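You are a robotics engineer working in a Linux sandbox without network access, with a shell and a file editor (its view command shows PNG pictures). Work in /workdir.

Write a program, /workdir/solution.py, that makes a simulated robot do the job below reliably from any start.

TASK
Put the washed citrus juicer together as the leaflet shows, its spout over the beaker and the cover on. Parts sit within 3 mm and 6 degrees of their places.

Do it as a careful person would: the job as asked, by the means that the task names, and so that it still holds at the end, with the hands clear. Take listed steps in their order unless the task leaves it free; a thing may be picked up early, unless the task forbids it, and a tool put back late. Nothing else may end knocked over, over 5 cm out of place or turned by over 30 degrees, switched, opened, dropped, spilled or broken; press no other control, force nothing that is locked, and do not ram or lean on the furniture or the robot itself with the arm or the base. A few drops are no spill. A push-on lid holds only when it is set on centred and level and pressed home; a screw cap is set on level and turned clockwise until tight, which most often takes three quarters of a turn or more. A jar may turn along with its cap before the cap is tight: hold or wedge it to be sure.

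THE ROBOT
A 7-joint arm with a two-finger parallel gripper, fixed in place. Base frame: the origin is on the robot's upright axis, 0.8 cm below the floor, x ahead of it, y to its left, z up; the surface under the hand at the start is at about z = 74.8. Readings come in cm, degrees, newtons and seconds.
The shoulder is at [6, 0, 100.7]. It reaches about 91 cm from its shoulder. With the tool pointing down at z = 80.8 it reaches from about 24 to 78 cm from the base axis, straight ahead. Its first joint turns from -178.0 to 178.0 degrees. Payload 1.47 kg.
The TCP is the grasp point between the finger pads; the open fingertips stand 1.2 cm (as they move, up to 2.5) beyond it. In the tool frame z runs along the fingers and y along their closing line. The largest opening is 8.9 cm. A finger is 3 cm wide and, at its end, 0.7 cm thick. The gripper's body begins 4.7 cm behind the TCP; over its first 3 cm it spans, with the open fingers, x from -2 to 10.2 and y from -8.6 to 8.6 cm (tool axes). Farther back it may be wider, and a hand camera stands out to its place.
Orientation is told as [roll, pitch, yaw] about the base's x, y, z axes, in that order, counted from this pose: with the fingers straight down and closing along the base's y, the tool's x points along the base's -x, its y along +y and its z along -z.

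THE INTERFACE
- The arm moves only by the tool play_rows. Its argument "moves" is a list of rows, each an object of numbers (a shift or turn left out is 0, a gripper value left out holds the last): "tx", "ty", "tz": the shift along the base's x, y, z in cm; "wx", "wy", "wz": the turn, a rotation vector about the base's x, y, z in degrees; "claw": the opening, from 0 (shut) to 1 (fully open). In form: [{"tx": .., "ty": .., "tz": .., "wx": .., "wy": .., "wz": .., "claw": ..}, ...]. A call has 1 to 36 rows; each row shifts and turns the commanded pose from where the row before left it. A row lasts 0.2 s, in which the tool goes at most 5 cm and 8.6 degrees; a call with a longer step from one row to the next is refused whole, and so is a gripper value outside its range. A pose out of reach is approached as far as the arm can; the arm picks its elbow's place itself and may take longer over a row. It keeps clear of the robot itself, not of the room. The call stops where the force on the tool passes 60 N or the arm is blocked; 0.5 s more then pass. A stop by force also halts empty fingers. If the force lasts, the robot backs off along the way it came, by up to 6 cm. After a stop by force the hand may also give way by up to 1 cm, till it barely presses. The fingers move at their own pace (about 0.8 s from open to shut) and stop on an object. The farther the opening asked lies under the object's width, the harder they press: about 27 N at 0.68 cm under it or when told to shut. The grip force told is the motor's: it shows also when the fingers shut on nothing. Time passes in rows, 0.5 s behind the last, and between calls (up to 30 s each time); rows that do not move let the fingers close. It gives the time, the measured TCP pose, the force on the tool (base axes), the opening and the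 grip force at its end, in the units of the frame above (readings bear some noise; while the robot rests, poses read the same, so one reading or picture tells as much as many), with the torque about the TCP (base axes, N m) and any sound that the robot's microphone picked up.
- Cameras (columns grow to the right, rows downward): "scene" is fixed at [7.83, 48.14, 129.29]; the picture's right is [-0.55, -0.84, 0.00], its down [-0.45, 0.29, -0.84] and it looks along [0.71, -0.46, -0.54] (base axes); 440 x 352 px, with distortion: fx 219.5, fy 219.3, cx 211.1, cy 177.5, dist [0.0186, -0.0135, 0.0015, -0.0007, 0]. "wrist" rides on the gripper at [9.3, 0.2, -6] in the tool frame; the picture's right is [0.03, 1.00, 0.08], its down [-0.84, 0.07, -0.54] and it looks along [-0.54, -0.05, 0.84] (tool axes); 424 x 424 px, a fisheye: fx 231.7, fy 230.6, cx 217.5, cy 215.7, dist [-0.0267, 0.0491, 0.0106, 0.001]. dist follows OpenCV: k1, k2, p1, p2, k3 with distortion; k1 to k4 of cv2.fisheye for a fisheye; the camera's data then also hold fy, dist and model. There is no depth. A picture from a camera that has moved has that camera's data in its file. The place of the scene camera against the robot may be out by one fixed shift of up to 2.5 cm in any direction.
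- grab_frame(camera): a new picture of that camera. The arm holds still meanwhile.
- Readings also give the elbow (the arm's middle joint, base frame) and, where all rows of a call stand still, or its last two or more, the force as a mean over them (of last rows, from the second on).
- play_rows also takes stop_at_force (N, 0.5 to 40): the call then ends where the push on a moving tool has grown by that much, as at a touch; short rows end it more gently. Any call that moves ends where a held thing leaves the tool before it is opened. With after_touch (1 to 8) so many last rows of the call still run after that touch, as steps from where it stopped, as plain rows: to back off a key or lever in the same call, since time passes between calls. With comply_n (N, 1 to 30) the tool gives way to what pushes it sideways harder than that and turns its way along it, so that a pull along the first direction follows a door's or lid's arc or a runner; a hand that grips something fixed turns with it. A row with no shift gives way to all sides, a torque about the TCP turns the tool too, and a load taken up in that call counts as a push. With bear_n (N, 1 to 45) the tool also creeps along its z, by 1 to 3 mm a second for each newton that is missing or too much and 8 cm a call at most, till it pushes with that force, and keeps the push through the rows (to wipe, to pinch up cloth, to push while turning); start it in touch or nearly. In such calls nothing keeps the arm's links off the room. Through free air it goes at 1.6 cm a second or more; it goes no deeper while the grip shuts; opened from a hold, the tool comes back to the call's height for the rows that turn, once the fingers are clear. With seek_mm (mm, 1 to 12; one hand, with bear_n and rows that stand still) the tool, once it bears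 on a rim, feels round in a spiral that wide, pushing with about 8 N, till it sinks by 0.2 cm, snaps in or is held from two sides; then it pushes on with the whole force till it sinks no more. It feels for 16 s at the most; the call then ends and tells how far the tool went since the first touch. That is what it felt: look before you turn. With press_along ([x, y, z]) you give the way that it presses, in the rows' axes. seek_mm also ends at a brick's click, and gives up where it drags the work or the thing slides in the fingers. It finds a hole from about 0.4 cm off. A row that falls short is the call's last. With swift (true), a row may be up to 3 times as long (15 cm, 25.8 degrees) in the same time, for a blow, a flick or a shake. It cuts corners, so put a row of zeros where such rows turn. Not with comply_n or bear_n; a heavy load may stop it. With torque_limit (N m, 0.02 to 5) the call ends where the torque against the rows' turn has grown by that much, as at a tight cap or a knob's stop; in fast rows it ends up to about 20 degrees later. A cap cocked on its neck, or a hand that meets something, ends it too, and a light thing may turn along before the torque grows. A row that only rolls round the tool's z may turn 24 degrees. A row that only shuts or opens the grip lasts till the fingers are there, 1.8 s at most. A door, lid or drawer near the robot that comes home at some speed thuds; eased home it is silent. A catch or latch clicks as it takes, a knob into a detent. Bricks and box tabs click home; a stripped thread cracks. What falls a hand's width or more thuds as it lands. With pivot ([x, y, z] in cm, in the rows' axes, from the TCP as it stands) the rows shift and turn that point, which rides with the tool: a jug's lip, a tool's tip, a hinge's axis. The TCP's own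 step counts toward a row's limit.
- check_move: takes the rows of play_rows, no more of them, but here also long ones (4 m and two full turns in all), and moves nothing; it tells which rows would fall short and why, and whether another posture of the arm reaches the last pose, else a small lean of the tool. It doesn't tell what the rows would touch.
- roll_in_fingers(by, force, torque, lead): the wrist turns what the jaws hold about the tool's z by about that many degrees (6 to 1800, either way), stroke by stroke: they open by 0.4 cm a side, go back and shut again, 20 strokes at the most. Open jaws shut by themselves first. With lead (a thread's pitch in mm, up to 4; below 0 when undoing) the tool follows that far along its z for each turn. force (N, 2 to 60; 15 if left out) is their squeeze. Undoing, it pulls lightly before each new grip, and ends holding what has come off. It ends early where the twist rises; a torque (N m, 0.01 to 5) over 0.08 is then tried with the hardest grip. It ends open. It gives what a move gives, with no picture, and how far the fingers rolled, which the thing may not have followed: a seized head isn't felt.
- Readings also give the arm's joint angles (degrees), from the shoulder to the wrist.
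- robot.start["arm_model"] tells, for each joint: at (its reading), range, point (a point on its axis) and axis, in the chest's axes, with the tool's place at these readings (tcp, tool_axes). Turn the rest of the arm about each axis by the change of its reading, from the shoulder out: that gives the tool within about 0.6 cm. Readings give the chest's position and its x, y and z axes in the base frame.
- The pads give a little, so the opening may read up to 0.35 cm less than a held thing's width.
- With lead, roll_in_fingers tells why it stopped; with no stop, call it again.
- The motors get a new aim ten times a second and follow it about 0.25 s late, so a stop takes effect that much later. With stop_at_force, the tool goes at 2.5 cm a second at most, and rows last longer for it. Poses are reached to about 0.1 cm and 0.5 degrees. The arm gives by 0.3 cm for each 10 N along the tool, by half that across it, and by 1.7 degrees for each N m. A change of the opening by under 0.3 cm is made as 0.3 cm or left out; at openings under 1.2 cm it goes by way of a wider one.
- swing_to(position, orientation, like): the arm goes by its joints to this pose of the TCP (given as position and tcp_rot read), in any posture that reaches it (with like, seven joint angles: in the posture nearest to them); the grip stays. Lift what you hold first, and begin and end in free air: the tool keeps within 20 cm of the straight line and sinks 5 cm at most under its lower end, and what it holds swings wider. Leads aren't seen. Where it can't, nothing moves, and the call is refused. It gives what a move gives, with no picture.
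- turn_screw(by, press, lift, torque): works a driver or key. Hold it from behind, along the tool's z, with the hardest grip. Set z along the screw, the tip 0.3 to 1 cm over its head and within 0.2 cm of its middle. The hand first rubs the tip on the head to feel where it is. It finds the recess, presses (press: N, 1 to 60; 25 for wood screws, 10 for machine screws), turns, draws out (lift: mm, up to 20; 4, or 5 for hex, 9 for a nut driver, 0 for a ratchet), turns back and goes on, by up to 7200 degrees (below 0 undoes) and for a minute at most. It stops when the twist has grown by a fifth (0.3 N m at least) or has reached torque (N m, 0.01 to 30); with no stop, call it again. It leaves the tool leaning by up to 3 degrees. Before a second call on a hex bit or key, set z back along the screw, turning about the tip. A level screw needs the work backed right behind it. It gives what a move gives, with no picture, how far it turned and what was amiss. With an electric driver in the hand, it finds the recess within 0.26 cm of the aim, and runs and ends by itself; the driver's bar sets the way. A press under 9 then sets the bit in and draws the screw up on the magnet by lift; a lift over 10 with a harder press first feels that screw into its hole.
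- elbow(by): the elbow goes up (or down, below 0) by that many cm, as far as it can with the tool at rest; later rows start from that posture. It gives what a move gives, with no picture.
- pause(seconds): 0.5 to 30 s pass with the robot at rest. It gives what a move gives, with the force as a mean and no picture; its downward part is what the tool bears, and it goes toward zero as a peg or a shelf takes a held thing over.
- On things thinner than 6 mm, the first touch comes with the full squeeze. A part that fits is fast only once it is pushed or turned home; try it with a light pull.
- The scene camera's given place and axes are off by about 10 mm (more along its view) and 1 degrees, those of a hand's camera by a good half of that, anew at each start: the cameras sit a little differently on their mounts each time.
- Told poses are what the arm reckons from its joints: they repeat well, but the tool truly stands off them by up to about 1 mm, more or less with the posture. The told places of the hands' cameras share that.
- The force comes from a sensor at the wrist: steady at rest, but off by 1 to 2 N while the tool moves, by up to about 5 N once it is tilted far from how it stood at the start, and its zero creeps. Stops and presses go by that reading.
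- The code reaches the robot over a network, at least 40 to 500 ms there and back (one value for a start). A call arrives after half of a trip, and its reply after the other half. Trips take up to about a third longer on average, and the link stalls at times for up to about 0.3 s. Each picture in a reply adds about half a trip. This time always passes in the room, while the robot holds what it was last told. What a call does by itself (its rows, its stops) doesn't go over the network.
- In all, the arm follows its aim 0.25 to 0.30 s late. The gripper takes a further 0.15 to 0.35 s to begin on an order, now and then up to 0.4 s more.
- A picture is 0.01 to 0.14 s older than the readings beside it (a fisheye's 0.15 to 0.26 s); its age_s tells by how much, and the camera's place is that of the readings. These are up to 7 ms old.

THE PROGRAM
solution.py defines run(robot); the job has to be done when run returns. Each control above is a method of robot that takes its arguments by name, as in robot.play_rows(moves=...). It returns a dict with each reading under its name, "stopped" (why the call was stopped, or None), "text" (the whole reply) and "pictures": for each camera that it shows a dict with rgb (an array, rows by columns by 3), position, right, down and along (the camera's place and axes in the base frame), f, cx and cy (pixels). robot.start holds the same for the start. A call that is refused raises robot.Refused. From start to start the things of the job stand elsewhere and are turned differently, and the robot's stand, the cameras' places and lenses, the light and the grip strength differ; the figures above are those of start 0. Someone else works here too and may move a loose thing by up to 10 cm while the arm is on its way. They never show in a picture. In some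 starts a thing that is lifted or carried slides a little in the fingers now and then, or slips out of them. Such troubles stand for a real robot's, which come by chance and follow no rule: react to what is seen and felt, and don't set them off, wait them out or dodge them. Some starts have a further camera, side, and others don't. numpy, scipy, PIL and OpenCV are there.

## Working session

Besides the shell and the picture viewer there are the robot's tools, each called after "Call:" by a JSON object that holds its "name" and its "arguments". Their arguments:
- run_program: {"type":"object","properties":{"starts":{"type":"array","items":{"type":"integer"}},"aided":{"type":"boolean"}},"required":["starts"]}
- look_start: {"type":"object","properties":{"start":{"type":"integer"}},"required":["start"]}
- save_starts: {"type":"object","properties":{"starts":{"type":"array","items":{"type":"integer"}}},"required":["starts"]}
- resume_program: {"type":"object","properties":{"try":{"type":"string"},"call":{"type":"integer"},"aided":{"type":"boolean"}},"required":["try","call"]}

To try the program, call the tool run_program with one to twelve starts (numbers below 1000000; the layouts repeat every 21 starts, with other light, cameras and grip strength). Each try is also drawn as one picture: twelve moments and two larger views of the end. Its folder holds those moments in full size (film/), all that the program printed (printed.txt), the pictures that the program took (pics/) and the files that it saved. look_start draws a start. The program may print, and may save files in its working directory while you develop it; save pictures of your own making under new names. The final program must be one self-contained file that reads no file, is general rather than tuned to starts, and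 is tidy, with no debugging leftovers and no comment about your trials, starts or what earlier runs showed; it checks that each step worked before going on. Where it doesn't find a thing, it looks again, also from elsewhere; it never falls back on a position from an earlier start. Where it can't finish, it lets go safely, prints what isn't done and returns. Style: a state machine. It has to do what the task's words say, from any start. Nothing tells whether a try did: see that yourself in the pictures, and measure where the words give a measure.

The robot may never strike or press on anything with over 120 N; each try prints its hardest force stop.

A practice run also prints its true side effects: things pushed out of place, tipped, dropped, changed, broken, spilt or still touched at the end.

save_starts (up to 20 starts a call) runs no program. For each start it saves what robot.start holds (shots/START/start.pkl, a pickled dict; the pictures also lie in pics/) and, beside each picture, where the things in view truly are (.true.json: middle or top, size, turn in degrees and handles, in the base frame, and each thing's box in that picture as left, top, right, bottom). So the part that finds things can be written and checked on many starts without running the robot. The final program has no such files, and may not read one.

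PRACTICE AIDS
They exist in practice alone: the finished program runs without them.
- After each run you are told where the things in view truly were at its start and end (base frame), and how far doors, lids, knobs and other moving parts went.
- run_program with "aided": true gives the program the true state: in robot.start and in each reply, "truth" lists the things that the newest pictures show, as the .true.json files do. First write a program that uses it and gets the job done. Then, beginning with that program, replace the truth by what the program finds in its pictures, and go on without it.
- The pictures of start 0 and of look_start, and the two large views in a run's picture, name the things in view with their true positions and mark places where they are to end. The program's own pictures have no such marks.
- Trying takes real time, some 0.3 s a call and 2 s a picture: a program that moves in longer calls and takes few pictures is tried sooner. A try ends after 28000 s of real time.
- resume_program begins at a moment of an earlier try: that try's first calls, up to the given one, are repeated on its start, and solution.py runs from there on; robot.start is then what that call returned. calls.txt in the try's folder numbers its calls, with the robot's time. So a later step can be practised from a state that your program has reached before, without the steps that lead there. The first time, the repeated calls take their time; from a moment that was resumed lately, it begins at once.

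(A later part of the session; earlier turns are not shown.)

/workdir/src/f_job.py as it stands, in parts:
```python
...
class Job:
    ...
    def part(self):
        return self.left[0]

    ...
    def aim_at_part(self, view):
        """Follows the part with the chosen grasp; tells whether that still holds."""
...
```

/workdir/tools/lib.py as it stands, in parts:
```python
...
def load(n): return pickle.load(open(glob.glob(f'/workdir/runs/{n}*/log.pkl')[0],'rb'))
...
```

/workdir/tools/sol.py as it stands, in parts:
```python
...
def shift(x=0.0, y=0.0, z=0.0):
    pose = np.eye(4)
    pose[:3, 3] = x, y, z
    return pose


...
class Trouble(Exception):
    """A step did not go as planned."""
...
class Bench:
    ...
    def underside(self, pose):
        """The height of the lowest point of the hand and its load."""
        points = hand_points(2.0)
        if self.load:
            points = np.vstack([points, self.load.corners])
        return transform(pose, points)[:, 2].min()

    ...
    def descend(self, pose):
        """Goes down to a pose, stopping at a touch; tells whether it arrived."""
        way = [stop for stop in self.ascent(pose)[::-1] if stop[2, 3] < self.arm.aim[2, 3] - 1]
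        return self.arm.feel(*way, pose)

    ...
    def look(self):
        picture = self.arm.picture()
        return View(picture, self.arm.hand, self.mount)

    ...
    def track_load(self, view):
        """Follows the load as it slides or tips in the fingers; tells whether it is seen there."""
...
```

```bash
cd /workdir && cat src/f_job.py; cat tools/mk.sh tools/dev.py
```

```text
# ---------------------------------------------------------------------------------------------
# The parts, in the leaflet's order; measures at nominal size
# ---------------------------------------------------------------------------------------------

@dataclass
class Grasp:
    pose: np.ndarray        # of the tool, in the part's frame
    width: float
    cost: float


@dataclass
class Hold:
    """A way to hold an upright part."""
    width: float            # between the pads
    tips: float             # height of the fingertips above its foot
    pivot: float            # height at which tilted fingers cross its middle
    tilt: int = 20          # at most
    headings: range = range(0, 360, 15)     # of the camera's side, in the part's frame
    wall: float = 0.0       # radius of the wall, if it is pinched by that
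    cost: float = 0.0

    def grasps(self, scale):
        for tilt, heading, side in product(range(0, self.tilt + 1, 10), self.headings,
                                           {self.wall, -self.wall}):
            slant = np.radians(tilt)
            depth = ((self.pivot - self.tips) * scale - 1.45 * np.sin(slant)) / np.cos(slant)
            pose = (turn(Z * heading) @ shift(0, side * scale, self.pivot * scale)
                    @ tool_axes(0, tilt) @ shift(z=depth - fingertip(self.width * scale)))
            yield Grasp(pose, self.width * scale, self.cost + 0.08 * tilt)


@dataclass
class Part:
    name: str
    base: str               # what it is lined up with
    seat: tuple             # y and z of its foot in the motor's frame
    entry: float            # how far above its seat it first meets what it fits
    period: float           # the turn after which it fits again; 0 if any turn fits
    holds: list
    sink: float = 0.0       # how far it has to slide down by itself, beyond the fingers' reach
    play: float = 0.4       # how far it may seem off its place; a guided part cannot truly be


PARTS = [
    Part("drip pan", "motor", (-11.17, 0.68), 0.6, 90,
         [Hold(7.7, 0.72, 1.8, 20, range(0, 360, 90)),
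          Hold(0.2, 0.72, 1.3, 20, range(0, 360, 90), wall=3.75, cost=7)]),
    Part("drip grid", "drip pan", (-11.17, 1.06), 1.4, 180,
         [Hold(7.0, 1.6, 3.0, 20, range(90, 360, 180)),
          Hold(0.27, 1.6, 2.2, 20, range(90, 360, 180), wall=3.35, cost=7)]),
    Part("juice beaker", "drip pan", (-11.17, 2.08), 1.8, 0, [Hold(5.2, 3.5, 5.5, 30)], play=0.2),
    Part("drive shaft", "motor", (0, 9.85), 1.4, 60, [Hold(SHAFT_FLATS, 5.1, 6.5, 30)]),
    Part("juice bowl", "motor", (0, 9.87), 1.4, 360, [Hold(0.3, 2.7, 3.9, 40, wall=5.95)]),
    Part("pulp strainer", "juice bowl", (0, 11.27), 3.6, 0, [Hold(0.3, 0.8, 1.4, wall=5.53)],
         sink=2.85),
    Part("small reamer", "drive shaft", (0, 14.77), 1.8, 60, [Hold(3.57, 0.22, 2.5)]),
    Part("large reamer", "small reamer", (0, 14.73), 2.0, 45, [Hold(5.43, 0.22, 2.5)]),
    Part("dust cover", "juice bowl", (0, 13.97), 0.9, 0, [Hold(2.28, 6.65, 8.4, 40)]),
]
SEATS = {"motor": (0, 0), **{part.name: part.seat for part in PARTS}}


# ---------------------------------------------------------------------------------------------
# The job
# ---------------------------------------------------------------------------------------------

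NOMINAL_TABLE = 74.5        # only a first guess for the search, which fits the height
TROUBLES_ALLOWED = 8        # for each part


class Job:
    """The state machine.  Each state is a method that returns the next one, or None at the end.

    find_motor > calibrate_camera > survey, then for each part
    approach > take > carry > fit_in > let_go > inspect, and at last withdraw.
    Any trouble leads to recover, and from there to find_part, find_juicer or put_back.
    """

    def __init__(self, robot):
        self.robot, self.arm = robot, Arm(robot)
        self.bench = Bench(self.arm, robot.start)
        self.troubles = 0
        self.motor_views = []
        self.places = []                    # where parts are looked for
        self.last_seen = None               # where the part in turn was
        self.taken_from = None              # its pose before it was lifted
        self.bumps = []                     # tool poses at which taking it failed
        self.grasp, self.spin = None, 0
        self.opening = self.width = FULL_OPENING

    def run(self):
        state = self.find_motor
        while state:
            trace("STATE", state.__name__, self.part.name if self.left else "", tag=True)  # DEV
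            try:
                state = state()
            except (Trouble, self.robot.Refused) as trouble:
                print(f"{state.__name__}: {trouble}")
                trace("TROUBLE", state.__name__, trouble)  # DEV
                self.troubles += 1
                state = self.recover if self.troubles <= TROUBLES_ALLOWED + 3 else None
        if self.left:
            print("Not done: " + ", ".join(part.name for part in self.left))
        else:
            print("The juicer is put together.")

    @property
    def left(self):
        return [part for part in PARTS if part.name not in self.bench.seated]

    @property
    def part(self):
        return self.left[0]

    @property
    def scale(self):
        return self.bench.motor.scale

    def seat(self, spin, above=0.0):
        """The part in turn where it belongs, or by a nominal height above that."""
        motor, base = self.bench.motor, self.bench.things[self.part.base]
        off_centre = origin(base.pose) - transform(motor.frame, (0, *SEATS[self.part.base]))
        place = (np.r_[0, self.part.seat] + Z * above) * self.scale
        pose = shift(*off_centre[:2]) @ motor.pose @ shift(*place) @ turn(Z * spin)
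        return Thing(SHAPES[self.part.name], pose, self.scale)

    def best_spin(self, grasp, width):
        """The least awkward of the turns at which the part fits, after its awkwardness."""
        def awkwardness(spin):
            thing, name = self.seat(spin, self.part.sink + 0.3), self.part.name
            tightness = self.bench.tightness(thing.pose @ grasp, width, name)[0]
            if np.isinf(tightness):
                return np.inf
            return tightness + self.bench.strain(thing.pose @ grasp, thing, name)

        return min((awkwardness(spin), spin) for spin in range(0, 360, self.part.period or 30))

    def search_missing(self, views, place):
        for part in sorted(self.left, key=lambda part: -SHAPES[part.name].girth):
            if part.name not in self.bench.things:
                self.bench.search(part.name, views, place)

    def watch_load(self):
        """Takes a picture, and makes sure by it and by the opening that the part is held."""
        view = self.bench.look()
        if self.arm.opening < self.width - 0.45 or not self.bench.track_load(view):
            raise Trouble(f"the {self.part.name} has slipped")
        return view

    # States: finding things

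    def find_motor(self):
        """Gets a rough idea of the motor's place; each new try looks from somewhere else."""
        bench = self.bench
        if self.troubles:
            place = bench.kinematics.shoulder + 55 * direction(wrap(35 * self.troubles - 35, 110))
            views = [bench.look_at(np.r_[place[:2], NOMINAL_TABLE], 0, 20, 42),
                     View(self.robot.grab_frame(camera="scene")["pictures"]["scene"])]
        else:
            pictures = self.robot.start["pictures"]
            views = [View(pictures["wrist"], self.arm.hand), View(pictures["scene"])]
        score, motor = max((bench.search_motor(view, NOMINAL_TABLE) for view in views), key=first)
        trace("motor", round(score, 2), thing=("motor", motor))  # DEV
        if score < SHAPES["motor"].check:
            raise Trouble("the motor is not to be seen")
        bench.things["motor"] = motor
        return self.calibrate_camera

    def calibrate_camera(self):
        bench = self.bench
        views = [bench.look_at(bench.motor.middle, *vantage)
                 for vantage in ((125, 0, 26), (0, 5, 32), (-125, 0, 24))]
        mount = rough_mount(views)
        for view in views:
            view.set_mount(mount)
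        motor = home_in(bench.motor, views, 4.5, 0.5, turns=range(0, 360, 10), rise=2)
        motor, mount = calibrate(motor, views, mount, (10, 7, 5, 4, 3, 2, 2, 2))
        trace("calibrate", mount, [round(support(motor, [view]), 2) for view in views], thing=("motor", motor))  # DEV
        if min(support(motor, [view]) for view in views) < motor.shape.proof:
            raise Trouble("the motor is not where it seemed to be")
        bench.things["motor"], bench.mount, self.motor_views = motor, mount, views
        return self.survey

    def survey(self):
        """Finds the parts and their trays on both sides of the motor."""
        bench, shoulder = self.bench, self.bench.kinematics.shoulder
        azimuth = bearing(bench.motor.middle - shoulder)
        places = [shoulder + distance * direction(azimuth + side) for distance, side in
                  ((65, 27), (65, -27), (55, 0), (45, 45), (45, -45))]
        sights = [bench.look_over(place) for place in places[:2]]
        views = [view for view in sum(sights, []) if support(bench.motor, [view]) > 0.5]
        bench.things["motor"], bench.mount = calibrate(bench.motor, self.motor_views + views,
                                                       bench.mount, (3, 2, 2, 2))
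        trace("calibrate", bench.mount, len(views), bench.motor.scale, thing=("motor", bench.motor))  # DEV
        trays = []
        for place, views in zip(places, sights):
            for view in views:
                view.set_mount(bench.mount)
            known = list(bench.things)
            self.search_missing(views, place)
            if len(bench.others(*known)) > 1:
                trays.append(search_tray(views, bench.others(*known), bench.table))
        bench.trays, self.places = trays, places
        bench.explored = np.vstack([shoulder] + [thing.corners for thing in bench.things.values()])
        return self.find_part

    def find_part(self):
        """Looks for missing parts, first where one was last seen and then all over the table."""
        bench = self.bench
        for place in ([] if self.last_seen is None else [self.last_seen]) + self.places:
            if all(part.name in bench.things for part in self.left):
                break
            views = bench.look_over(place, 15 * ((1 + self.troubles) % 3))
            bench.forget_moved(views)
            self.search_missing(views, place)
        if self.part.name not in bench.things:
            self.troubles += 2
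            raise Trouble(f"the {self.part.name} is not to be seen")
        return self.approach

    def find_juicer(self):
        """Finds the juicer again after it was moved."""
        bench = self.bench
        views, others = [], bench.others("motor", *bench.seated)
        for vantage in ((110, 0, 30), (0, 10, 34), (-110, 0, 30)):
            views.append(bench.look_at(bench.motor.middle, *vantage))
            others += [bench.held] if bench.load else []
        seen = home_in(bench.juicer, views, 12, 0.5, others, span(40, 8), rise=0, aloft=True)
        trace("refound", round(support(seen, views, others, True), 2), thing=("motor", seen))  # DEV
        if support(seen, views, others, aloft=True) < seen.shape.check:
            raise Trouble("the juicer is not to be seen")
        bench.move_juicer(seen.pose)
        return self.carry if bench.load else self.find_part

    # States: one part

    def approach(self):
        """Chooses a grasp that suits both the part's place and its seat, and goes above it."""
        bench, part = self.bench, self.part
        thing = bench.things[part.name]
        self.last_seen = thing.middle
        picks = []
        for grasp in (grasp for hold in part.holds for grasp in hold.grasps(self.scale)):
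            pose = thing.pose @ grasp.pose
            cost, opening = bench.tightness(pose, grasp.width, part.name)
            if np.isfinite(cost):
                bumps = sum(norm(origin(pose) - origin(bump)) < 2 and abs(pose[:, 1] @ bump[:, 1]) > 0.9
                            for bump in self.bumps)
                picks.append((cost + grasp.cost + 15 * bumps + bench.strain(pose, thing, part.name),
                              grasp, opening))
        least = np.inf
        for cost, grasp, opening in sorted(picks, key=first):
            if cost >= least:
                break
            cost += self.best_spin(grasp.pose, grasp.width)[0]
            if cost < least:
                least, self.grasp, self.opening = cost, grasp, opening
        if np.isinf(least):
            raise Trouble(f"there is no way to take the {part.name}")
        trace("plan", part.name, round(least, 1), "tilt", round(180 - lean(self.grasp.pose)), "width", round(self.grasp.width, 1), self.opening)  # DEV
        bench.travel(thing.pose @ self.grasp.pose)
        view = bench.look()
        if not self.aim_at_part(view) or bench.forget_moved([view]):
            raise Trouble("things are not as they seemed")
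        self.arm.open_to(self.opening)
        return self.take

    def aim_at_part(self, view):
        """Follows the part with the chosen grasp; tells whether that still holds."""
        bench, name = self.bench, self.part.name
        before = bench.things[name].pose
        bench.track_part(name, view)
        turned = yaw(inv(before) @ bench.things[name].pose)
        if name not in SQUARE:
            self.grasp = replace(self.grasp, pose=turn(Z * -turned) @ self.grasp.pose)
        return self.part.period < 360 or abs(turned) < 8

    def take(self):
        arm, bench, name = self.arm, self.bench, self.part.name
        pose = bench.things[name].pose @ self.grasp.pose
        for height in (bench.things[name].top + 1 - bench.underside(pose), 0):
            pose = bench.things[name].pose @ self.grasp.pose
            if not bench.descend(shift(z=height) @ pose):
                self.bumps.append(pose)
                raise Trouble(f"the hand met something at the {name}")
            if not self.aim_at_part(bench.look()):
                raise Trouble(f"the {name} is not turned as it seemed")
        thing = bench.things[name]
        if norm(origin(thing.pose @ self.grasp.pose) - origin(pose)) > 0.45:
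            raise Trouble(f"the {name} has moved")
        if name == "drive shaft":
            thing = self.square_to_flats(thing)
        arm.open_to(self.grasp.width - 0.7)
        if arm.squeeze < 5 or abs(arm.opening - self.grasp.width) > 0.35:
            self.bumps.append(pose)
            raise Trouble(f"the fingers did not close on the {name}")
        hold = inv(arm.pose) @ thing.pose
        hold[1, 3] = inv(self.grasp.pose)[1, 3]
        bench.load, self.width = bench.things.pop(name).at(hold), arm.opening
        self.taken_from = thing.pose
        trace("width", name, round(arm.opening - self.grasp.width, 2))  # DEV
        if not bench.track_load(bench.look()):
            bench.load = None
            raise Trouble(f"the {name} is not seen in the fingers")
        return self.carry

    def square_to_flats(self, shaft):
        """Gauges the shaft's hexagon from three sides, and turns the fingers onto two flats."""
        arm, start, widths = self.arm, self.arm.aim, []

        def turn_fingers(angle):
            if not arm.feel(shaft.pose @ turn(Z * angle) @ inv(shaft.pose) @ start):
                raise Trouble("the hand met something at the drive shaft")

        probes, flats = np.array([0, 20, -20]), span(30, 0.5)
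        for angle in probes:
            turn_fingers(angle)
            arm.open_to(0.3)
            widths.append(arm.opening)
            arm.open_to(2.5)
        expected = (SHAFT_FLATS * self.scale / np.cos(np.pi / 6)
                    * np.cos(np.radians(30 - abs(wrap(probes - flats[:, None], 60)))))
        turn_fingers(flats[(expected - widths).std(axis=1).argmin()])
        return shaft.at(shaft.pose @ turn(Z * bearing((inv(shaft.pose) @ arm.pose)[:3, 1])))

    def carry(self):
        bench, part = self.bench, self.part
        bench.rise()
        self.watch_load()
        awkwardness, self.spin = self.best_spin(inv(bench.load.pose), self.grasp.width)
        if np.isinf(awkwardness):
            raise Trouble(f"the {part.name} cannot be set down as it is held")
        bench.travel(self.seat(self.spin).pose @ inv(bench.load.pose))
        if not bench.track_juicer(self.watch_load(), bench.held):
            raise Trouble("the juicer is not where it was")
        if not bench.descend(self.seat(self.spin, part.entry + 1).pose @ inv(bench.load.pose)):
            raise Trouble(f"the {part.name} met something on its way down")
        return self.fit_in

    def fit_in(self):
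        """Lowers the part until it bears; if that is too early, feels round for its seat."""
        arm, bench, part = self.arm, self.bench, self.part
        bench.track_juicer(self.watch_load(), bench.held)
        home = self.seat(self.spin, part.sink).foot

        def gap():
            held = bench.held
            return held.pose[2, 3] + held.shape.girth * np.sin(np.radians(lean(held.pose))) / 2 - home

        for offset in [np.zeros(3)] + [0.25 * direction(angle) for angle in (90, 210, 330)]:
            clear = self.seat(self.spin, part.entry + 0.35).pose @ shift(*offset) @ inv(bench.load.pose)
            arm.move(shift(z=max(clear[2, 3] - arm.aim[2, 3], 0)) @ arm.aim, clear, stride=0.5)
            for seeking in (False, True):
                if seeking:
                    arm.seek()
                depth = bench.held.pose[2, 3] - home + (0 if part.sink else 0.8)
                arm.feel(shift(z=-depth) @ arm.aim, stride=0.15, force=3)
                self.watch_load()
                trace("gap", part.name, round(gap(), 2), offset, seeking, thing=(part.name, bench.held), rel=part)  # DEV
                if gap() < 0.3:
                    return self.let_go
        raise Trouble(f"the {part.name} does not go home")

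    def let_go(self):
        self.release()
        return self.inspect

    def release(self):
        arm, bench = self.arm, self.bench
        arm.open_to(arm.opening + 1)
        bench.things[self.part.name], self.last_seen = bench.held, bench.held.middle
        bench.load = None
        bench.rise()
        arm.open_to(FULL_OPENING)

    def inspect(self):
        """Checks that the part sits in its place, from more sides if one view leaves a doubt."""
        bench, part = self.bench, self.part
        bench.things.pop(part.name)
        views = [bench.look()]
        bench.track_juicer(views[0], self.seat(self.spin))
        seat, others = self.seat(self.spin), bench.others()
        bench.things[part.name] = seat
        for side in (70, -70, None):
            seen = fit(seat, views, [0.3, 0.3, 0, 0, 0, 3], others, aloft=True, windows=(3, 2, 2, 2))
            off = inv(seat.pose) @ seen.pose
            there = support(seen, views, others, aloft=True) > seen.shape.check
            trace("placed", part.name, len(views), round(support(seen, views, others, True), 2), origin(off)[:2], round(yaw(off), 1), round(turn_evidence(seen, views, others, True)), thing=(part.name, seen), rel=part)  # DEV
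            if there and norm(origin(off)) < part.play and abs(yaw(off)) < 4.5:
                bench.things[part.name] = seen
                bench.seated.append(part.name)
                self.troubles, self.bumps, self.last_seen = 0, [], None
                return self.find_part if self.left else self.withdraw
            if side:
                views.append(bench.look_at(seat.middle, side, 15, 21))
        bench.things[part.name], bench.sightings[part.name] = seen, views
        if not there:
            bench.things.pop(part.name)
        raise Trouble(f"the {part.name} does not sit in its place")

    def withdraw(self):
        self.bench.rise(headroom=10)

    # States: after a trouble

    def recover(self):
        arm, bench = self.arm, self.bench
        giving_up = self.troubles > TROUBLES_ALLOWED
        if not self.places:
            return None if giving_up else self.find_motor
        if bench.load:
            seen = bench.track_load(bench.look())
            felt = arm.opening > self.width - 0.45
            if felt and seen and self.troubles % 3 and not giving_up:
                return self.find_juicer
            if felt and (seen or self.width > 0.6):
                return self.put_back
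            self.last_seen, bench.load = bench.held.middle, None
        arm.open_to(max(arm.opening, self.opening))
        bench.rise()
        arm.open_to(FULL_OPENING)
        if giving_up or not self.left:
            return self.withdraw
        bench.forget_moved([bench.look()])
        return self.find_part

    def put_back(self):
        """Sets the part down where it was taken from, to look at it and grasp it anew."""
        bench = self.bench
        pose = self.taken_from @ inv(bench.load.pose)
        bench.travel(pose)
        if bench.descend(shift(z=1) @ pose):
            self.arm.feel(shift(z=-0.5) @ pose, stride=0.15, force=3)
        self.release()
        bench.things.pop(self.part.name)
        return self.withdraw if self.troubles > TROUBLES_ALLOWED else self.find_part


def run(robot):
    Job(robot).run()
cd /workdir; cat src/[a-z]_*.py tools/dev.py > solution.py; python -m py_compile solution.py


# ---- development only ----
import pickle, time, traceback
np.set_printoptions(suppress=True,precision=2,linewidth=200,legacy='1.25')
OUT=open('trace.txt','w');TAG=[''];LAST=[None]
def true_pose(n):
    T=SPY.truth;t=T.get('juicer motor' if n=='motor' else n)
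    if not t or 'juicer motor' not in T:return None,None
    s=T['juicer motor']['size'][1]/22.2
    return shift(t['centre'][0],t['centre'][1],t['foot_top_z'][0])@turn(Z*t['yaw'])@shift(0,s*{'motor':4.3,'juice bowl':1.92}.get(n,0)),t
def trace(*a,thing=None,tag=False,rel=None):
    if tag:TAG[0]=' '.join(a[1:])
    if thing and thing[1]:
        n,th=thing;n=n or JOB.part.name;P,t=true_pose(n)
        if SPY.log:SPY.log[-1].setdefault('est',[]).append((a[0],n,th.pose))
        if P is not None:
            per={'drive shaft':60,'small reamer':60}.get(n,th.shape.period)
            d=origin(th.pose)-origin(P)
            a+=('| err',d,'tool',(d@JOB.arm.pose[:3,:3])[:2],'yaw %.1f'%(wrap(yaw(th.pose)-yaw(P),per) if per else 0),'tilt %.0f/%s'%(lean(th.pose),t['tilt']))
        else:a+=('| at',origin(th.pose),'yaw %.1f lean %.1f'%(yaw(th.pose),lean(th.pose)))
    if rel and true_pose(rel.name)[0] is not None:
        M,t=true_pose('motor');P=inv(M)@true_pose(rel.name)[0];sc=t['size'][1]/22.2
        a+=('| TRUE rel',origin(P)/sc,'yaw %.1f'%wrap(yaw(P),rel.period or 360))
    print(*a,file=OUT,flush=True)
class Spy:
    def __init__(s,r):
        s._r=r;s.start=r.start;s.Refused=r.Refused;s.log=[];s.truth={};s.n=0;s._u(r.start)
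    def _u(s,r):
        if 'position' in r:s.last=r
        for x in r.get('truth') or []: s.truth[x['name']]=x
        for c,p in (r.get('pictures') or {}).items():
            e=dict(tag='%d %s'%(s.n,TAG[0]),cam=c,pic=p,pos=s.last['position'],rot=s.last['tcp_rot'],grip=s.last['grip_width'],truth=dict(s.truth))
            if s.n:
                b=JOB.bench;e.update(mount=b.mount,things={n:(t.pose,t.scale) for n,t in b.things.items()},seated=list(b.seated),load=b.load.pose if b.load else None)
            s.log.append(e)
        return r
    def __getattr__(s,k):
        def f(**kw):
            s.n+=1;r=s._u(getattr(s._r,k)(**kw))
            if k=='grab_frame':trace('      #%d pic %d'%(s.n,len(s.log)-1))
            elif k!='check_move':
                x={a:b for a,b in r.items() if a not in s.start and 'joints allow' not in a and 'stop' not in a and 'mean' not in a}
                if k!='pause' or x:trace('      #%d %s t%.0f'%(s.n,k[:5],r['time']),r['position'],r['tcp_rot'],'F',r['contact_force'],'T',r['torque'],'w',r['grip_width'],r['gripper_force'],'q',[round(x) for x in r['joint angles']],(r['stopped'] or '').replace('the force on the tool changed by as much as was asked','TOUCH')[:60],x or '')
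            return r
        return f
def run(robot):
    global SPY,JOB
    SPY=Spy(robot)
    try:JOB=Job(SPY);JOB.run()
    finally:
        pickle.dump(SPY.log,open('log.pkl','wb'));trace('calls',SPY.n,'pics',len(SPY.log),'cpu',time.process_time())
```

```bash
cd /workdir && cat tools/lib.py tools/r4.py tools/tr.sh tools/tp.sh; ls; ls runs 2>/dev/null | tail -30
```

```text
import sys,pickle,json,glob,time,os
sys.path.insert(0,'/workdir/tools')
src=''.join(open(f).read() for f in sorted(glob.glob('/workdir/src/[a-z]_*.py')))
open('/workdir/tools/sol.py','w').write(src.rstrip()+'\n')
from sol import *
np.set_printoptions(suppress=True,precision=2,linewidth=200)
def tcp(pos,rot):
    T=shift(*pos);T[:3,:3]=Rotation.from_euler('xyz',rot,degrees=True).as_matrix()@np.diag([-1.,1,-1]);return T
def true_thing(t,s):
    n=t['name'].replace('juicer ','');sh=SHAPES[n]
    T=shift(t['centre'][0],t['centre'][1],t['foot_top_z'][0])@turn(Z*t['yaw'])@shift(0,s*{'motor':4.3,'juice bowl':1.92}.get(n,0))
    return Thing(sh,T,s)
def mkview(e,mount=np.zeros(6)):
    return View(e['pic'],Thing(hand_shape(round(e['grip'],2)),tcp(e['pos'],e['rot'])) if e['cam']=='wrist' else None,mount)
def load(n): return pickle.load(open(glob.glob(f'/workdir/runs/{n}*/log.pkl')[0],'rb'))
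def overlay(v,things,sc=1.5,others=(),aloft=False,text='',g=.7,crop=None,N=None):
    im=(255*(v.rgb[:,:,::-1]/255.)**g).astype(np.uint8)
    o=np.zeros(2);size=(int(im.shape[1]*sc),int(im.shape[0]*sc))
    if crop is not None:
        uv=v.project(crop.corners);lo=np.maximum(uv.min(0),0);hi=np.minimum(uv.max(0),424);w=max((hi-lo).max()*1.25,40);o=(lo+hi)/2-w/2;sc=N/w;size=(N,N)
    im=cv2.warpAffine(im,np.array([[sc,0,-o[0]*sc],[0,sc,-o[1]*sc]]),size,flags=cv2.INTER_CUBIC)
    for t in things:
        for e in find_edges(t,[v],3,[x for x in others if x is not t],aloft):
            for p,w,off in zip((v.project(transform(t.frame,e.points))-o)*sc,e.strength,e.offsets):
                cv2.circle(im,(int(round(p[0])),int(round(p[1]))),1 if sc>1.2 else 0,(0,255,0) if w>.5 and abs(off)<1.3 else (0,0,255),-1)
    if v.hand: im=im[::-1,::-1].copy()
    cv2.putText(im,text,(4,16),0,.5,(0,255,255),1);return im
def sheet(ims,nc,fn='/workdir/v/a.png'):
    ims=list(ims);h=max(i.shape[0] for i in ims);w=max(i.shape[1] for i in ims)
    ims=[cv2.copyMakeBorder(i,0,h-i.shape[0],0,w-i.shape[1],0) for i in ims]
    while len(ims)%nc: ims.append(ims[0]*0)
    cv2.imwrite(fn,np.vstack([np.hstack(ims[i:i+nc]) for i in range(0,len(ims),nc)]))
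def shot(s):
    d=pickle.load(open(f'/workdir/shots/{s}/start.pkl','rb'))
    T={t['name']:t for c in d['pictures'] for t in json.load(open(f'/workdir/shots/{s}/pics/000_{c}.true.json'))['things']}
    sc=T['juicer motor']['size'][1]/22.2
    return d,{n.replace('juicer ',''):true_thing(t,sc) for n,t in T.items() if n.replace('juicer ','') in SHAPES}
def truths(e):
    T=e['truth'];sc=T['juicer motor']['size'][1]/22.2
    return {n.replace('juicer ',''):true_thing(t,sc) for n,t in T.items() if n.replace('juicer ','') in SHAPES}
def logs(n): return {int(f.split('start')[1].split('/')[0]):pickle.load(open(f,'rb')) for f in sorted(glob.glob(f'/workdir/runs/{n}*/log.pkl'),key=lambda f:int(f.split('start')[1].split('/')[0]))}
def trace(*a,**k): pass
import sol;sol.trace=trace
def known(e):
    T={n:Thing(SHAPES[n],*a) for n,a in e.get('things',{}).items()}
    if T:
        for k,n,p in e.get('est',[]):
            if k!='search':T[n]=Thing(SHAPES[n],p,T['motor'].scale)
        if e['load'] is not None:
            n=[p.name for p in PARTS if p.name not in e['seated']][0];T[n]=Thing(SHAPES[n],tcp(e['pos'],e['rot'])@e['load'],T['motor'].scale)
    return T
"""near views and in-hand fits"""
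from lib import *
R={}
def rec(k,n,t,T,v):
    d=(origin(t.pose)-origin(T[n].pose));h=yaw(v.hand.pose)+180
    R.setdefault((n,k),[]).append([d@direction(h),d@direction(h+90),d[2],wrap(yaw(t.pose)-yaw(T[n].pose),t.shape.period) if t.shape.period else 0,rotation_vector(t.pose@turn(-Z*yaw(t.pose)))@direction(h+90),support(t,[v],oth,al)])
rng=np.random.default_rng(0)
for s,L in {**logs('020'),**logs('021')}.items():
    mount,S,side=pickle.load(open(f'/workdir/v/sv{s}.pkl','rb'));sv=[mkview(e,mount) for e in L if 'survey' in e['tag']];sc=S['motor'][1]
    for p in PARTS:
        n=p.name;I=[i for i in range(1,len(L)) if L[i]['tag'].endswith('take '+n) and 'approach' in L[i-1]['tag'] and truths(L[i])[n].pose.tolist()==truths(L[i-1])[n].pose.tolist()]
        if not I:continue
        i=I[0];T=truths(L[i]);oth=[u for k,u in T.items() if k!=n];a,b=mkview(L[i-1],mount),mkview(L[i],mount)
        if L[i]['truth'][n]['tilt']>0:continue
        P=T[n].pose@motion([*rng.normal(0,.1,2),0,0,0,rng.normal()]);P[2,3]=S['motor'][0][2,3]+.37;t=Thing(SHAPES[n],P,sc);sp=[.3,.3,0,0,0,3];al=False
        if 'reamer' in n:
            t=t.at(t.pose@turn(Z*rng.uniform(0,60)));t=fit(t,[a,b],[.3,.3,0,0,0,0],oth);t=best_turn(t,[a,b],oth)
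        t1=fit(t,[a],sp,oth);rec('a',n,t1,T,a)
        t2=fit(t1,[a,b],sp,oth);rec('ab',n,t2,T,b)
        al=True
        if 'small' in n or 'bowl' in n:rec('ab+',n,fit(t1,[a,b],sp,oth,True),T,b)
        for j in range(i,len(L)):
            e=L[j]
            if n not in e['tag'] :break
            if e['load'] is None or e['truth'][n]['tilt']>0 or 'fit_in' in L[j-1]['tag'] or 'recover' in e['tag']:continue
            v=mkview(e,mount);T=truths(e);pads=v.hand.pose@shift(z=fingertip(e['grip'])-.5)
            t=Thing(SHAPES[n],pads@motion(rng.normal(0,[.1,.05,.1,0,1,0]))@inv(pads)@T[n].pose,sc)
            rec('h',n,fit(t,[v],[.5,.2,.5,0,5,0],oth,True,pads,(8,5,3,2,2)),T,v)
for k,a in R.items():
    a=np.array(a);print('%-14s%-4s%3d'%(*k,len(a)),'mean',a[:,:5].mean(0),'sd',a[:,:5].std(0),'max',abs(a[:,:5]).max(0),'sup %.2f %.2f'%(a[:,5].min(),np.median(a[:,5])))
# tr.sh RUN : brief traces
for d in /workdir/runs/$1*; do echo "== $d"; grep -v "^      \|^search\|^STATE" $d/trace.txt | grep -E "${2:-.}" | cut -c1-${3:-170}; done
# tp.sh RUN_start from to : trace with picture numbers
grep -v "^         off\|^search" /workdir/runs/$1/trace.txt | grep -v "^      #[0-9]* [ps][lw].*\] *$" | sed -n "/${2:-.}/,/${3:-NEVER}/p" | sed 's/ q \[[^]]*\]//; s/; the commanded.*//' | cut -c1-165 | tr '\n' '~' | sed 's/ *#[0-9]* pic \([0-9]*\)~/[\1] /g' | tr '~' '\n'
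__pycache__
pics
runs
shots
solution.py
src
src_021
start0
tools
v
013_start15
013_start16
013_start2
013_start4
013_start5
013_start7
013_start8
014_start1
014_start2
014_start4
015_start2
016_start2
016_start5
017_start2
018_start2
019_start2
020_start2
020_start5
021_start0
021_start1
021_start10
021_start11
021_start3
021_start4
021_start6
021_start7
021_start8
021_start9
022_start0
022_start7
```

```bash
cd /workdir && sh tools/tp.sh 022_start7 "STATE approach" NEVER | head -70; python - <<'E'
import json
t=json.load(open('/workdir/shots/7/pics/000_scene.true.json'))
for x in t['things']: print(x['name'],x['size'],x.get('foot_top_z'))
E
```

```text
STATE approach drip pan
plan drip pan 9.6 tilt 0 width 7.6 8.9
[11] track drip pan 0.78 [-0.05  0.04  0.  ] | err [0.07 0.03 0.04] tool [ 0.06 -0.03] yaw -0.6 tilt 0/0
STATE take drip pan
[12] track drip pan 0.78 [0.06 0.   0.  ] | err [0.13 0.03 0.04] tool [ 0.12 -0.04] yaw -0.4 tilt 0/0
[13] track drip pan 0.66 [ 0.1  -0.01  0.  ] | err [0.22 0.01 0.04] tool [ 0.22 -0.03] yaw -0.3 tilt 0/0
width drip pan 0.02
[14] load [0.71 0.72 0.79] [ 0.07 -0.05  0.  ] | err [ 0.3  -0.02  0.04] tool [ 0.3  -0.01] yaw -0.3 tilt 0/0
STATE carry drip pan
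      #41 play_ t84 [54.19, 17.52, 91.56] [0.1, 0.1, 174.5] F [0.3, 0.1, -0.6] T [-0.02, 0.04, -0.01] w 6.55 0.1 stopped in row 7: the held thing left the tool; the 
TROUBLE carry the hand was stopped on its way up
STATE recover drip pan
[15] load [0.12 0.23 0.35] [-0.84 -0.04  0.93] | err [-0.59 -0.19 14.84] tool [-0.55  0.27] yaw 1.7 tilt 7/0
[16] STATE find_part drip pan
[17] [18] [19] STATE approach drip pan
plan drip pan 9.3 tilt 0 width 7.6 8.9
[20] track drip pan 0.82 [-0.04 -0.    0.  ] | err [ 0.07 -0.06  0.04] tool [0.08 0.05] yaw -0.3 tilt 0/0
STATE take drip pan
[21] track drip pan 0.77 [0.1 0.  0. ] | err [ 0.18 -0.06  0.04] tool [0.18 0.04] yaw -0.2 tilt 0/0
[22] track drip pan 0.69 [0.1  0.01 0.  ] | err [ 0.28 -0.05  0.04] tool [0.28 0.03] yaw -0.0 tilt 0/0
width drip pan 0.02
[23] load [0.72 0.71 0.78] [ 0.07 -0.02  0.  ] | err [0.35 0.01 0.04] tool [ 0.35 -0.04] yaw -0.0 tilt 0/0
STATE carry drip pan
[24] load [0.77 0.9  0.92] [-0.31  0.03 -0.11] | err [ 0.03  0.03 -0.02] tool [ 0.02 -0.03] yaw -0.0 tilt 0/0
[25] load [0.78 0.78 0.83] [0.01 0.03 0.  ] | err [0.08 0.03 0.03] tool [ 0.01 -0.08] yaw -0.3 tilt 0/0
juicer 0.87 [ 0.03 -0.02  0.  ] | err [ 0.07 -0.    0.07] tool [ 0.04 -0.06] yaw -0.4 tilt 0/0
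STATE fit_in drip pan
[26] load [0.79 0.79 0.79] [-0.   -0.02  0.  ] | err [ 0.05  0.04 -0.02] tool [-0.01 -0.06] yaw -0.3 tilt 0/0
      #80 play_ t151 [52.41, -22.06, 78.02] [-0.1, -0.1, 118.4] F [0.4, 0.6, 0.5] T [-0.1, 0.06, -0.01] w 7.63 21.6 stopped in row 10: TOUCH
[27] load [0.74 0.75 0.64] [ 0.07 -0.08  0.  ] | err [ 0.11 -0.09 -0.  ] tool [ 0.13 -0.05] yaw -0.4 tilt 0/0
calls 82 pics 28 cpu 17.18688419
juicer motor [13.4, 22.0, 11.1] [74.7, 85.8]
drip pan [7.7, 7.7, 1.7] [75.1, 76.8]
drip grid [6.9, 6.9, 2.6] [75.1, 77.7]
juice beaker [5.2, 5.2, 5.8] [75.1, 80.9]
drive shaft [1.7, 1.7, 6.7] [75.1, 81.8]
juice bowl [12.2, 16.0, 4.9] [75.1, 79.9]
pulp strainer [11.3, 11.3, 1.8] [75.1, 76.8]
small reamer [3.5, 3.5, 3.4] [75.1, 78.4]
large reamer [5.4, 5.4, 4.9] [75.1, 79.9]
dust cover [13.3, 13.3, 7.9] [75.1, 83.0]
```

```bash
cd /workdir && python - <<'E'
p='src/f_job.py';s=open(p).read()
a=s.index("    def take(self):");b=s.index('        if name == "drive shaft":')
s=s[:a]+'''    def lower_to_part(self, height):
        """Goes down to that height above the grasp; gives the part as it is seen from there."""
        bench, name = self.bench, self.part.name
        pose = bench.things[name].pose @ self.grasp.pose
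        if not bench.descend(shift(z=height) @ pose):
            self.bumps.append(pose)
            raise Trouble(f"the hand met something at the {name}")
        if not self.aim_at_part(bench.look()):
            raise Trouble(f"the {name} is not turned as it seemed")
        return bench.things[name]

    def take(self):
        arm, bench, name = self.arm, self.bench, self.part.name
        thing = bench.things[name]
        thing = self.lower_to_part(thing.top + 1 - bench.underside(thing.pose @ self.grasp.pose))
        if norm(self.lower_to_part(0).middle - thing.middle) > 0.45:
            raise Trouble(f"the {name} has moved")
'''+s[b:]
s=s.replace('''            self.bumps.append(pose)
            raise Trouble(f"the fingers did not close''','''            self.bumps.append(arm.pose)
            raise Trouble(f"the fingers did not close''')
s=s.replace('''        if not bench.track_load(bench.look()):
            bench.load = None
            raise Trouble(f"the {name} is not seen in the fingers")
''','')
open(p,'w').write(s)
E
sh tools/mk.sh
```

```text
(no output)
```

Call:
{"name": "run_program", "arguments": {"starts": [0,7,3], "aided": true}}

```text
start 0: the program crashed; ended at 373 s after 222 calls; force stops 0; side effects: none; picture: runs/023_start0/film.png
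truly, at the start (base frame, cm): juicer motor middle [47.5, 5.2, 80.4], turned -77.0 degrees; drip pan middle [52.6, 46.3, 76.0], turned -17.0 degrees; drip grid middle [50.5, 33.9, 76.5], turned -163.0 degrees; juice beaker middle [70.9, -13.4, 78.1], turned -11.0 degrees; drive shaft middle [55.8, -14.0, 78.6], turned 106.0 degrees; juice bowl middle [71.1, -26.3, 77.6], turned 171.0 degrees; pulp strainer middle [57.8, -26.8, 76.1], turned 172.0 degrees; small reamer middle [60.0, -15.5, 76.9], turned 142.0 degrees; large reamer middle [60.0, 27.5, 77.6], turned 30.0 degrees; dust cover middle [65.8, 40.3, 79.2], turned -61.0 degrees
truly, at the end (base frame, cm): juicer motor middle [47.5, 5.1, 80.4], turned -77.0 degrees; drip pan middle [40.8, 3.7, 76.4], turned -77.0 degrees; drip grid middle [40.9, 3.7, 77.3], turned 103.0 degrees; juice beaker middle [41.0, 3.5, 79.9], turned 122.0 degrees; drive shaft middle [51.7, 6.1, 88.1], turned 163.0 degrees; juice bowl middle [49.9, 5.7, 87.1], turned -76.0 degrees; pulp strainer middle [51.7, 6.1, 87.0], turned -145.0 degrees; small reamer middle [65.0, -17.8, 76.9], turned 140.0 degrees; large reamer middle [60.0, 27.5, 77.6], turned 30.0 degrees; dust cover middle [65.8, 40.3, 79.2], turned -61.0 degrees; parts tray middle [64.1, -23.1, 75.5], turned -93.0 degrees; citrus juicer leaflet middle [92.0, -13.0, 88.1], turned -85.0 degrees
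Traceback (most recent call last):
  File "solution.py", line 1638, in run
    try:JOB=Job(SPY);JOB.run()
                     ~~~~~~~^^
  File "solution.py", line 1243, in run
    state = state()
  File "solution.py", line 1410, in approach
    if not self.aim_at_part(view) or bench.forget_moved([view]):
           ~~~~~~~~~~~~~~~~^^^^^^
  File "solution.py", line 1419, in aim_at_part
    bench.track_part(name, view)
    ~~~~~~~~~~~~~~~~^^^^^^^^^^^^
  File "solution.py", line 1103, in track_part
    seen = fit(best_turn(seen, views, others), views, [0, 0, 0, 0, 0, 3], others, axes=seen.pose)
  File "solution.py", line 622, in fit
    return moved(refine(np.zeros(6), spread, measure, windows))
                 ~~~~~~^^^^^^^^^^^^^^^^^^^^^^^^^^^^^^^^^^^^^^^
  File "solution.py", line 602, in refine
    weighted = slopes * strength / (1 + (error / (0.3 * window)) ** 2)
               ~~~~~~~^~~~~~~~~~
ValueError: operands could not be broadcast together with shapes (0,) (190,)

start 7: the program crashed; ended at 400 s after 214 calls; force stops 0; side effects: none; picture: runs/023_start7/film.png
truly, at the start (base frame, cm): juicer motor middle [49.0, -15.9, 80.2], turned 29.0 degrees; drip pan middle [54.1, 17.5, 75.9], turned 175.0 degrees; drip grid middle [52.9, 7.0, 76.4], turned 67.0 degrees; juice beaker middle [59.7, -44.6, 78.0], turned -142.0 degrees; drive shaft middle [46.0, -42.5, 78.4], turned -160.0 degrees; juice bowl middle [66.5, 17.2, 77.5], turned -11.0 degrees; pulp strainer middle [49.0, -56.5, 76.0], turned -37.0 degrees; small reamer middle [52.4, -43.4, 76.8], turned 57.0 degrees; large reamer middle [61.8, 5.2, 77.5], turned 52.0 degrees; dust cover middle [64.2, -56.3, 79.0], turned 108.0 degrees
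truly, at the end (base frame, cm): juicer motor middle [49.0, -15.9, 80.2], turned 29.0 degrees; drip pan middle [52.4, -21.9, 76.3], turned 119.0 degrees; drip grid middle [52.3, -21.9, 77.1], turned 29.0 degrees; juice beaker middle [52.3, -21.9, 79.7], turned -140.0 degrees; drive shaft middle [46.9, -12.2, 87.8], turned -93.0 degrees; juice bowl middle [47.9, -13.7, 86.9], turned 30.0 degrees; pulp strainer middle [47.0, -12.1, 86.8], turned -37.0 degrees; small reamer middle [52.4, -43.4, 76.8], turned 57.0 degrees; large reamer middle [61.8, 5.2, 77.5], turned 52.0 degrees; dust cover middle [64.2, -56.3, 79.0], turned 108.0 degrees; parts tray middle [57.6, -51.0, 75.4], turned -88.0 degrees; citrus juicer leaflet middle [85.8, -43.8, 87.9], turned -94.0 degrees
Traceback (most recent call last):
  File "solution.py", line 1638, in run
    try:JOB=Job(SPY);JOB.run()
                     ~~~~~~~^^
  File "solution.py", line 1243, in run
    state = state()
  File "solution.py", line 1410, in approach
    if not self.aim_at_part(view) or bench.forget_moved([view]):
           ~~~~~~~~~~~~~~~~^^^^^^
  File "solution.py", line 1419, in aim_at_part
    bench.track_part(name, view)
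    ~~~~~~~~~~~~~~~~^^^^^^^^^^^^
  File "solution.py", line 1103, in track_part
    seen = fit(best_turn(seen, views, others), views, [0, 0, 0, 0, 0, 3], others, axes=seen.pose)
  File "solution.py", line 622, in fit
    return moved(refine(np.zeros(6), spread, measure, windows))
                 ~~~~~~^^^^^^^^^^^^^^^^^^^^^^^^^^^^^^^^^^^^^^^
  File "solution.py", line 602, in refine
    weighted = slopes * strength / (1 + (error / (0.3 * window)) ** 2)
               ~~~~~~~^~~~~~~~~~
ValueError: operands could not be broadcast together with shapes (0,) (187,)

start 3: the program crashed; ended at 443 s after 246 calls; force stops 0; side effects: none; picture: runs/023_start3/film.png
truly, at the start (base frame, cm): juicer motor middle [43.7, -1.6, 80.9], turned -59.0 degrees; drip pan middle [50.7, 21.1, 76.3], turned 131.0 degrees; drip grid middle [52.5, 32.0, 76.8], turned -91.0 degrees; juice beaker middle [67.4, -26.4, 78.5], turned -90.0 degrees; drive shaft middle [54.4, -23.7, 78.9], turned -34.0 degrees; juice bowl middle [66.7, 29.3, 77.9], turned -167.0 degrees; pulp strainer middle [56.5, -37.9, 76.3], turned -135.0 degrees; small reamer middle [59.8, -26.0, 77.2], turned 46.0 degrees; large reamer middle [62.2, 17.2, 77.9], turned 11.0 degrees; dust cover middle [70.8, -37.5, 79.6], turned 95.0 degrees
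truly, at the end (base frame, cm): juicer motor middle [43.6, -1.6, 80.9], turned -59.0 degrees; drip pan middle [37.3, -5.3, 76.6], turned 31.0 degrees; drip grid middle [37.3, -5.2, 77.5], turned 121.0 degrees; juice beaker middle [37.6, -5.4, 80.3], turned -58.0 degrees; drive shaft middle [47.5, 0.8, 88.9], turned 1.0 degrees; juice bowl middle [45.9, -0.2, 87.9], turned -58.0 degrees; pulp strainer middle [47.6, 0.9, 87.8], turned -132.0 degrees; small reamer middle [59.8, -26.0, 77.2], turned 46.0 degrees; large reamer middle [62.2, 17.2, 77.9], turned 11.0 degrees; dust cover middle [70.8, -37.5, 79.6], turned 95.0 degrees; parts tray middle [64.8, -34.4, 75.7], turned -89.0 degrees; citrus juicer leaflet middle [92.1, -28.3, 88.2], turned -88.0 degrees
take: the juice beaker is not where it was
Traceback (most recent call last):
  File "solution.py", line 1638, in run
    try:JOB=Job(SPY);JOB.run()
                     ~~~~~~~^^
  File "solution.py", line 1243, in run
    state = state()
  File "solution.py", line 1410, in approach
    if not self.aim_at_part(view) or bench.forget_moved([view]):
           ~~~~~~~~~~~~~~~~^^^^^^
  File "solution.py", line 1419, in aim_at_part
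    bench.track_part(name, view)
    ~~~~~~~~~~~~~~~~^^^^^^^^^^^^
  File "solution.py", line 1103, in track_part
    seen = fit(best_turn(seen, views, others), views, [0, 0, 0, 0, 0, 3], others, axes=seen.pose)
  File "solution.py", line 622, in fit
    return moved(refine(np.zeros(6), spread, measure, windows))
                 ~~~~~~^^^^^^^^^^^^^^^^^^^^^^^^^^^^^^^^^^^^^^^
  File "solution.py", line 602, in refine
    weighted = slopes * strength / (1 + (error / (0.3 * window)) ** 2)
               ~~~~~~~^~~~~~~~~~
ValueError: operands could not be broadcast together with shapes (0,) (196,)
```

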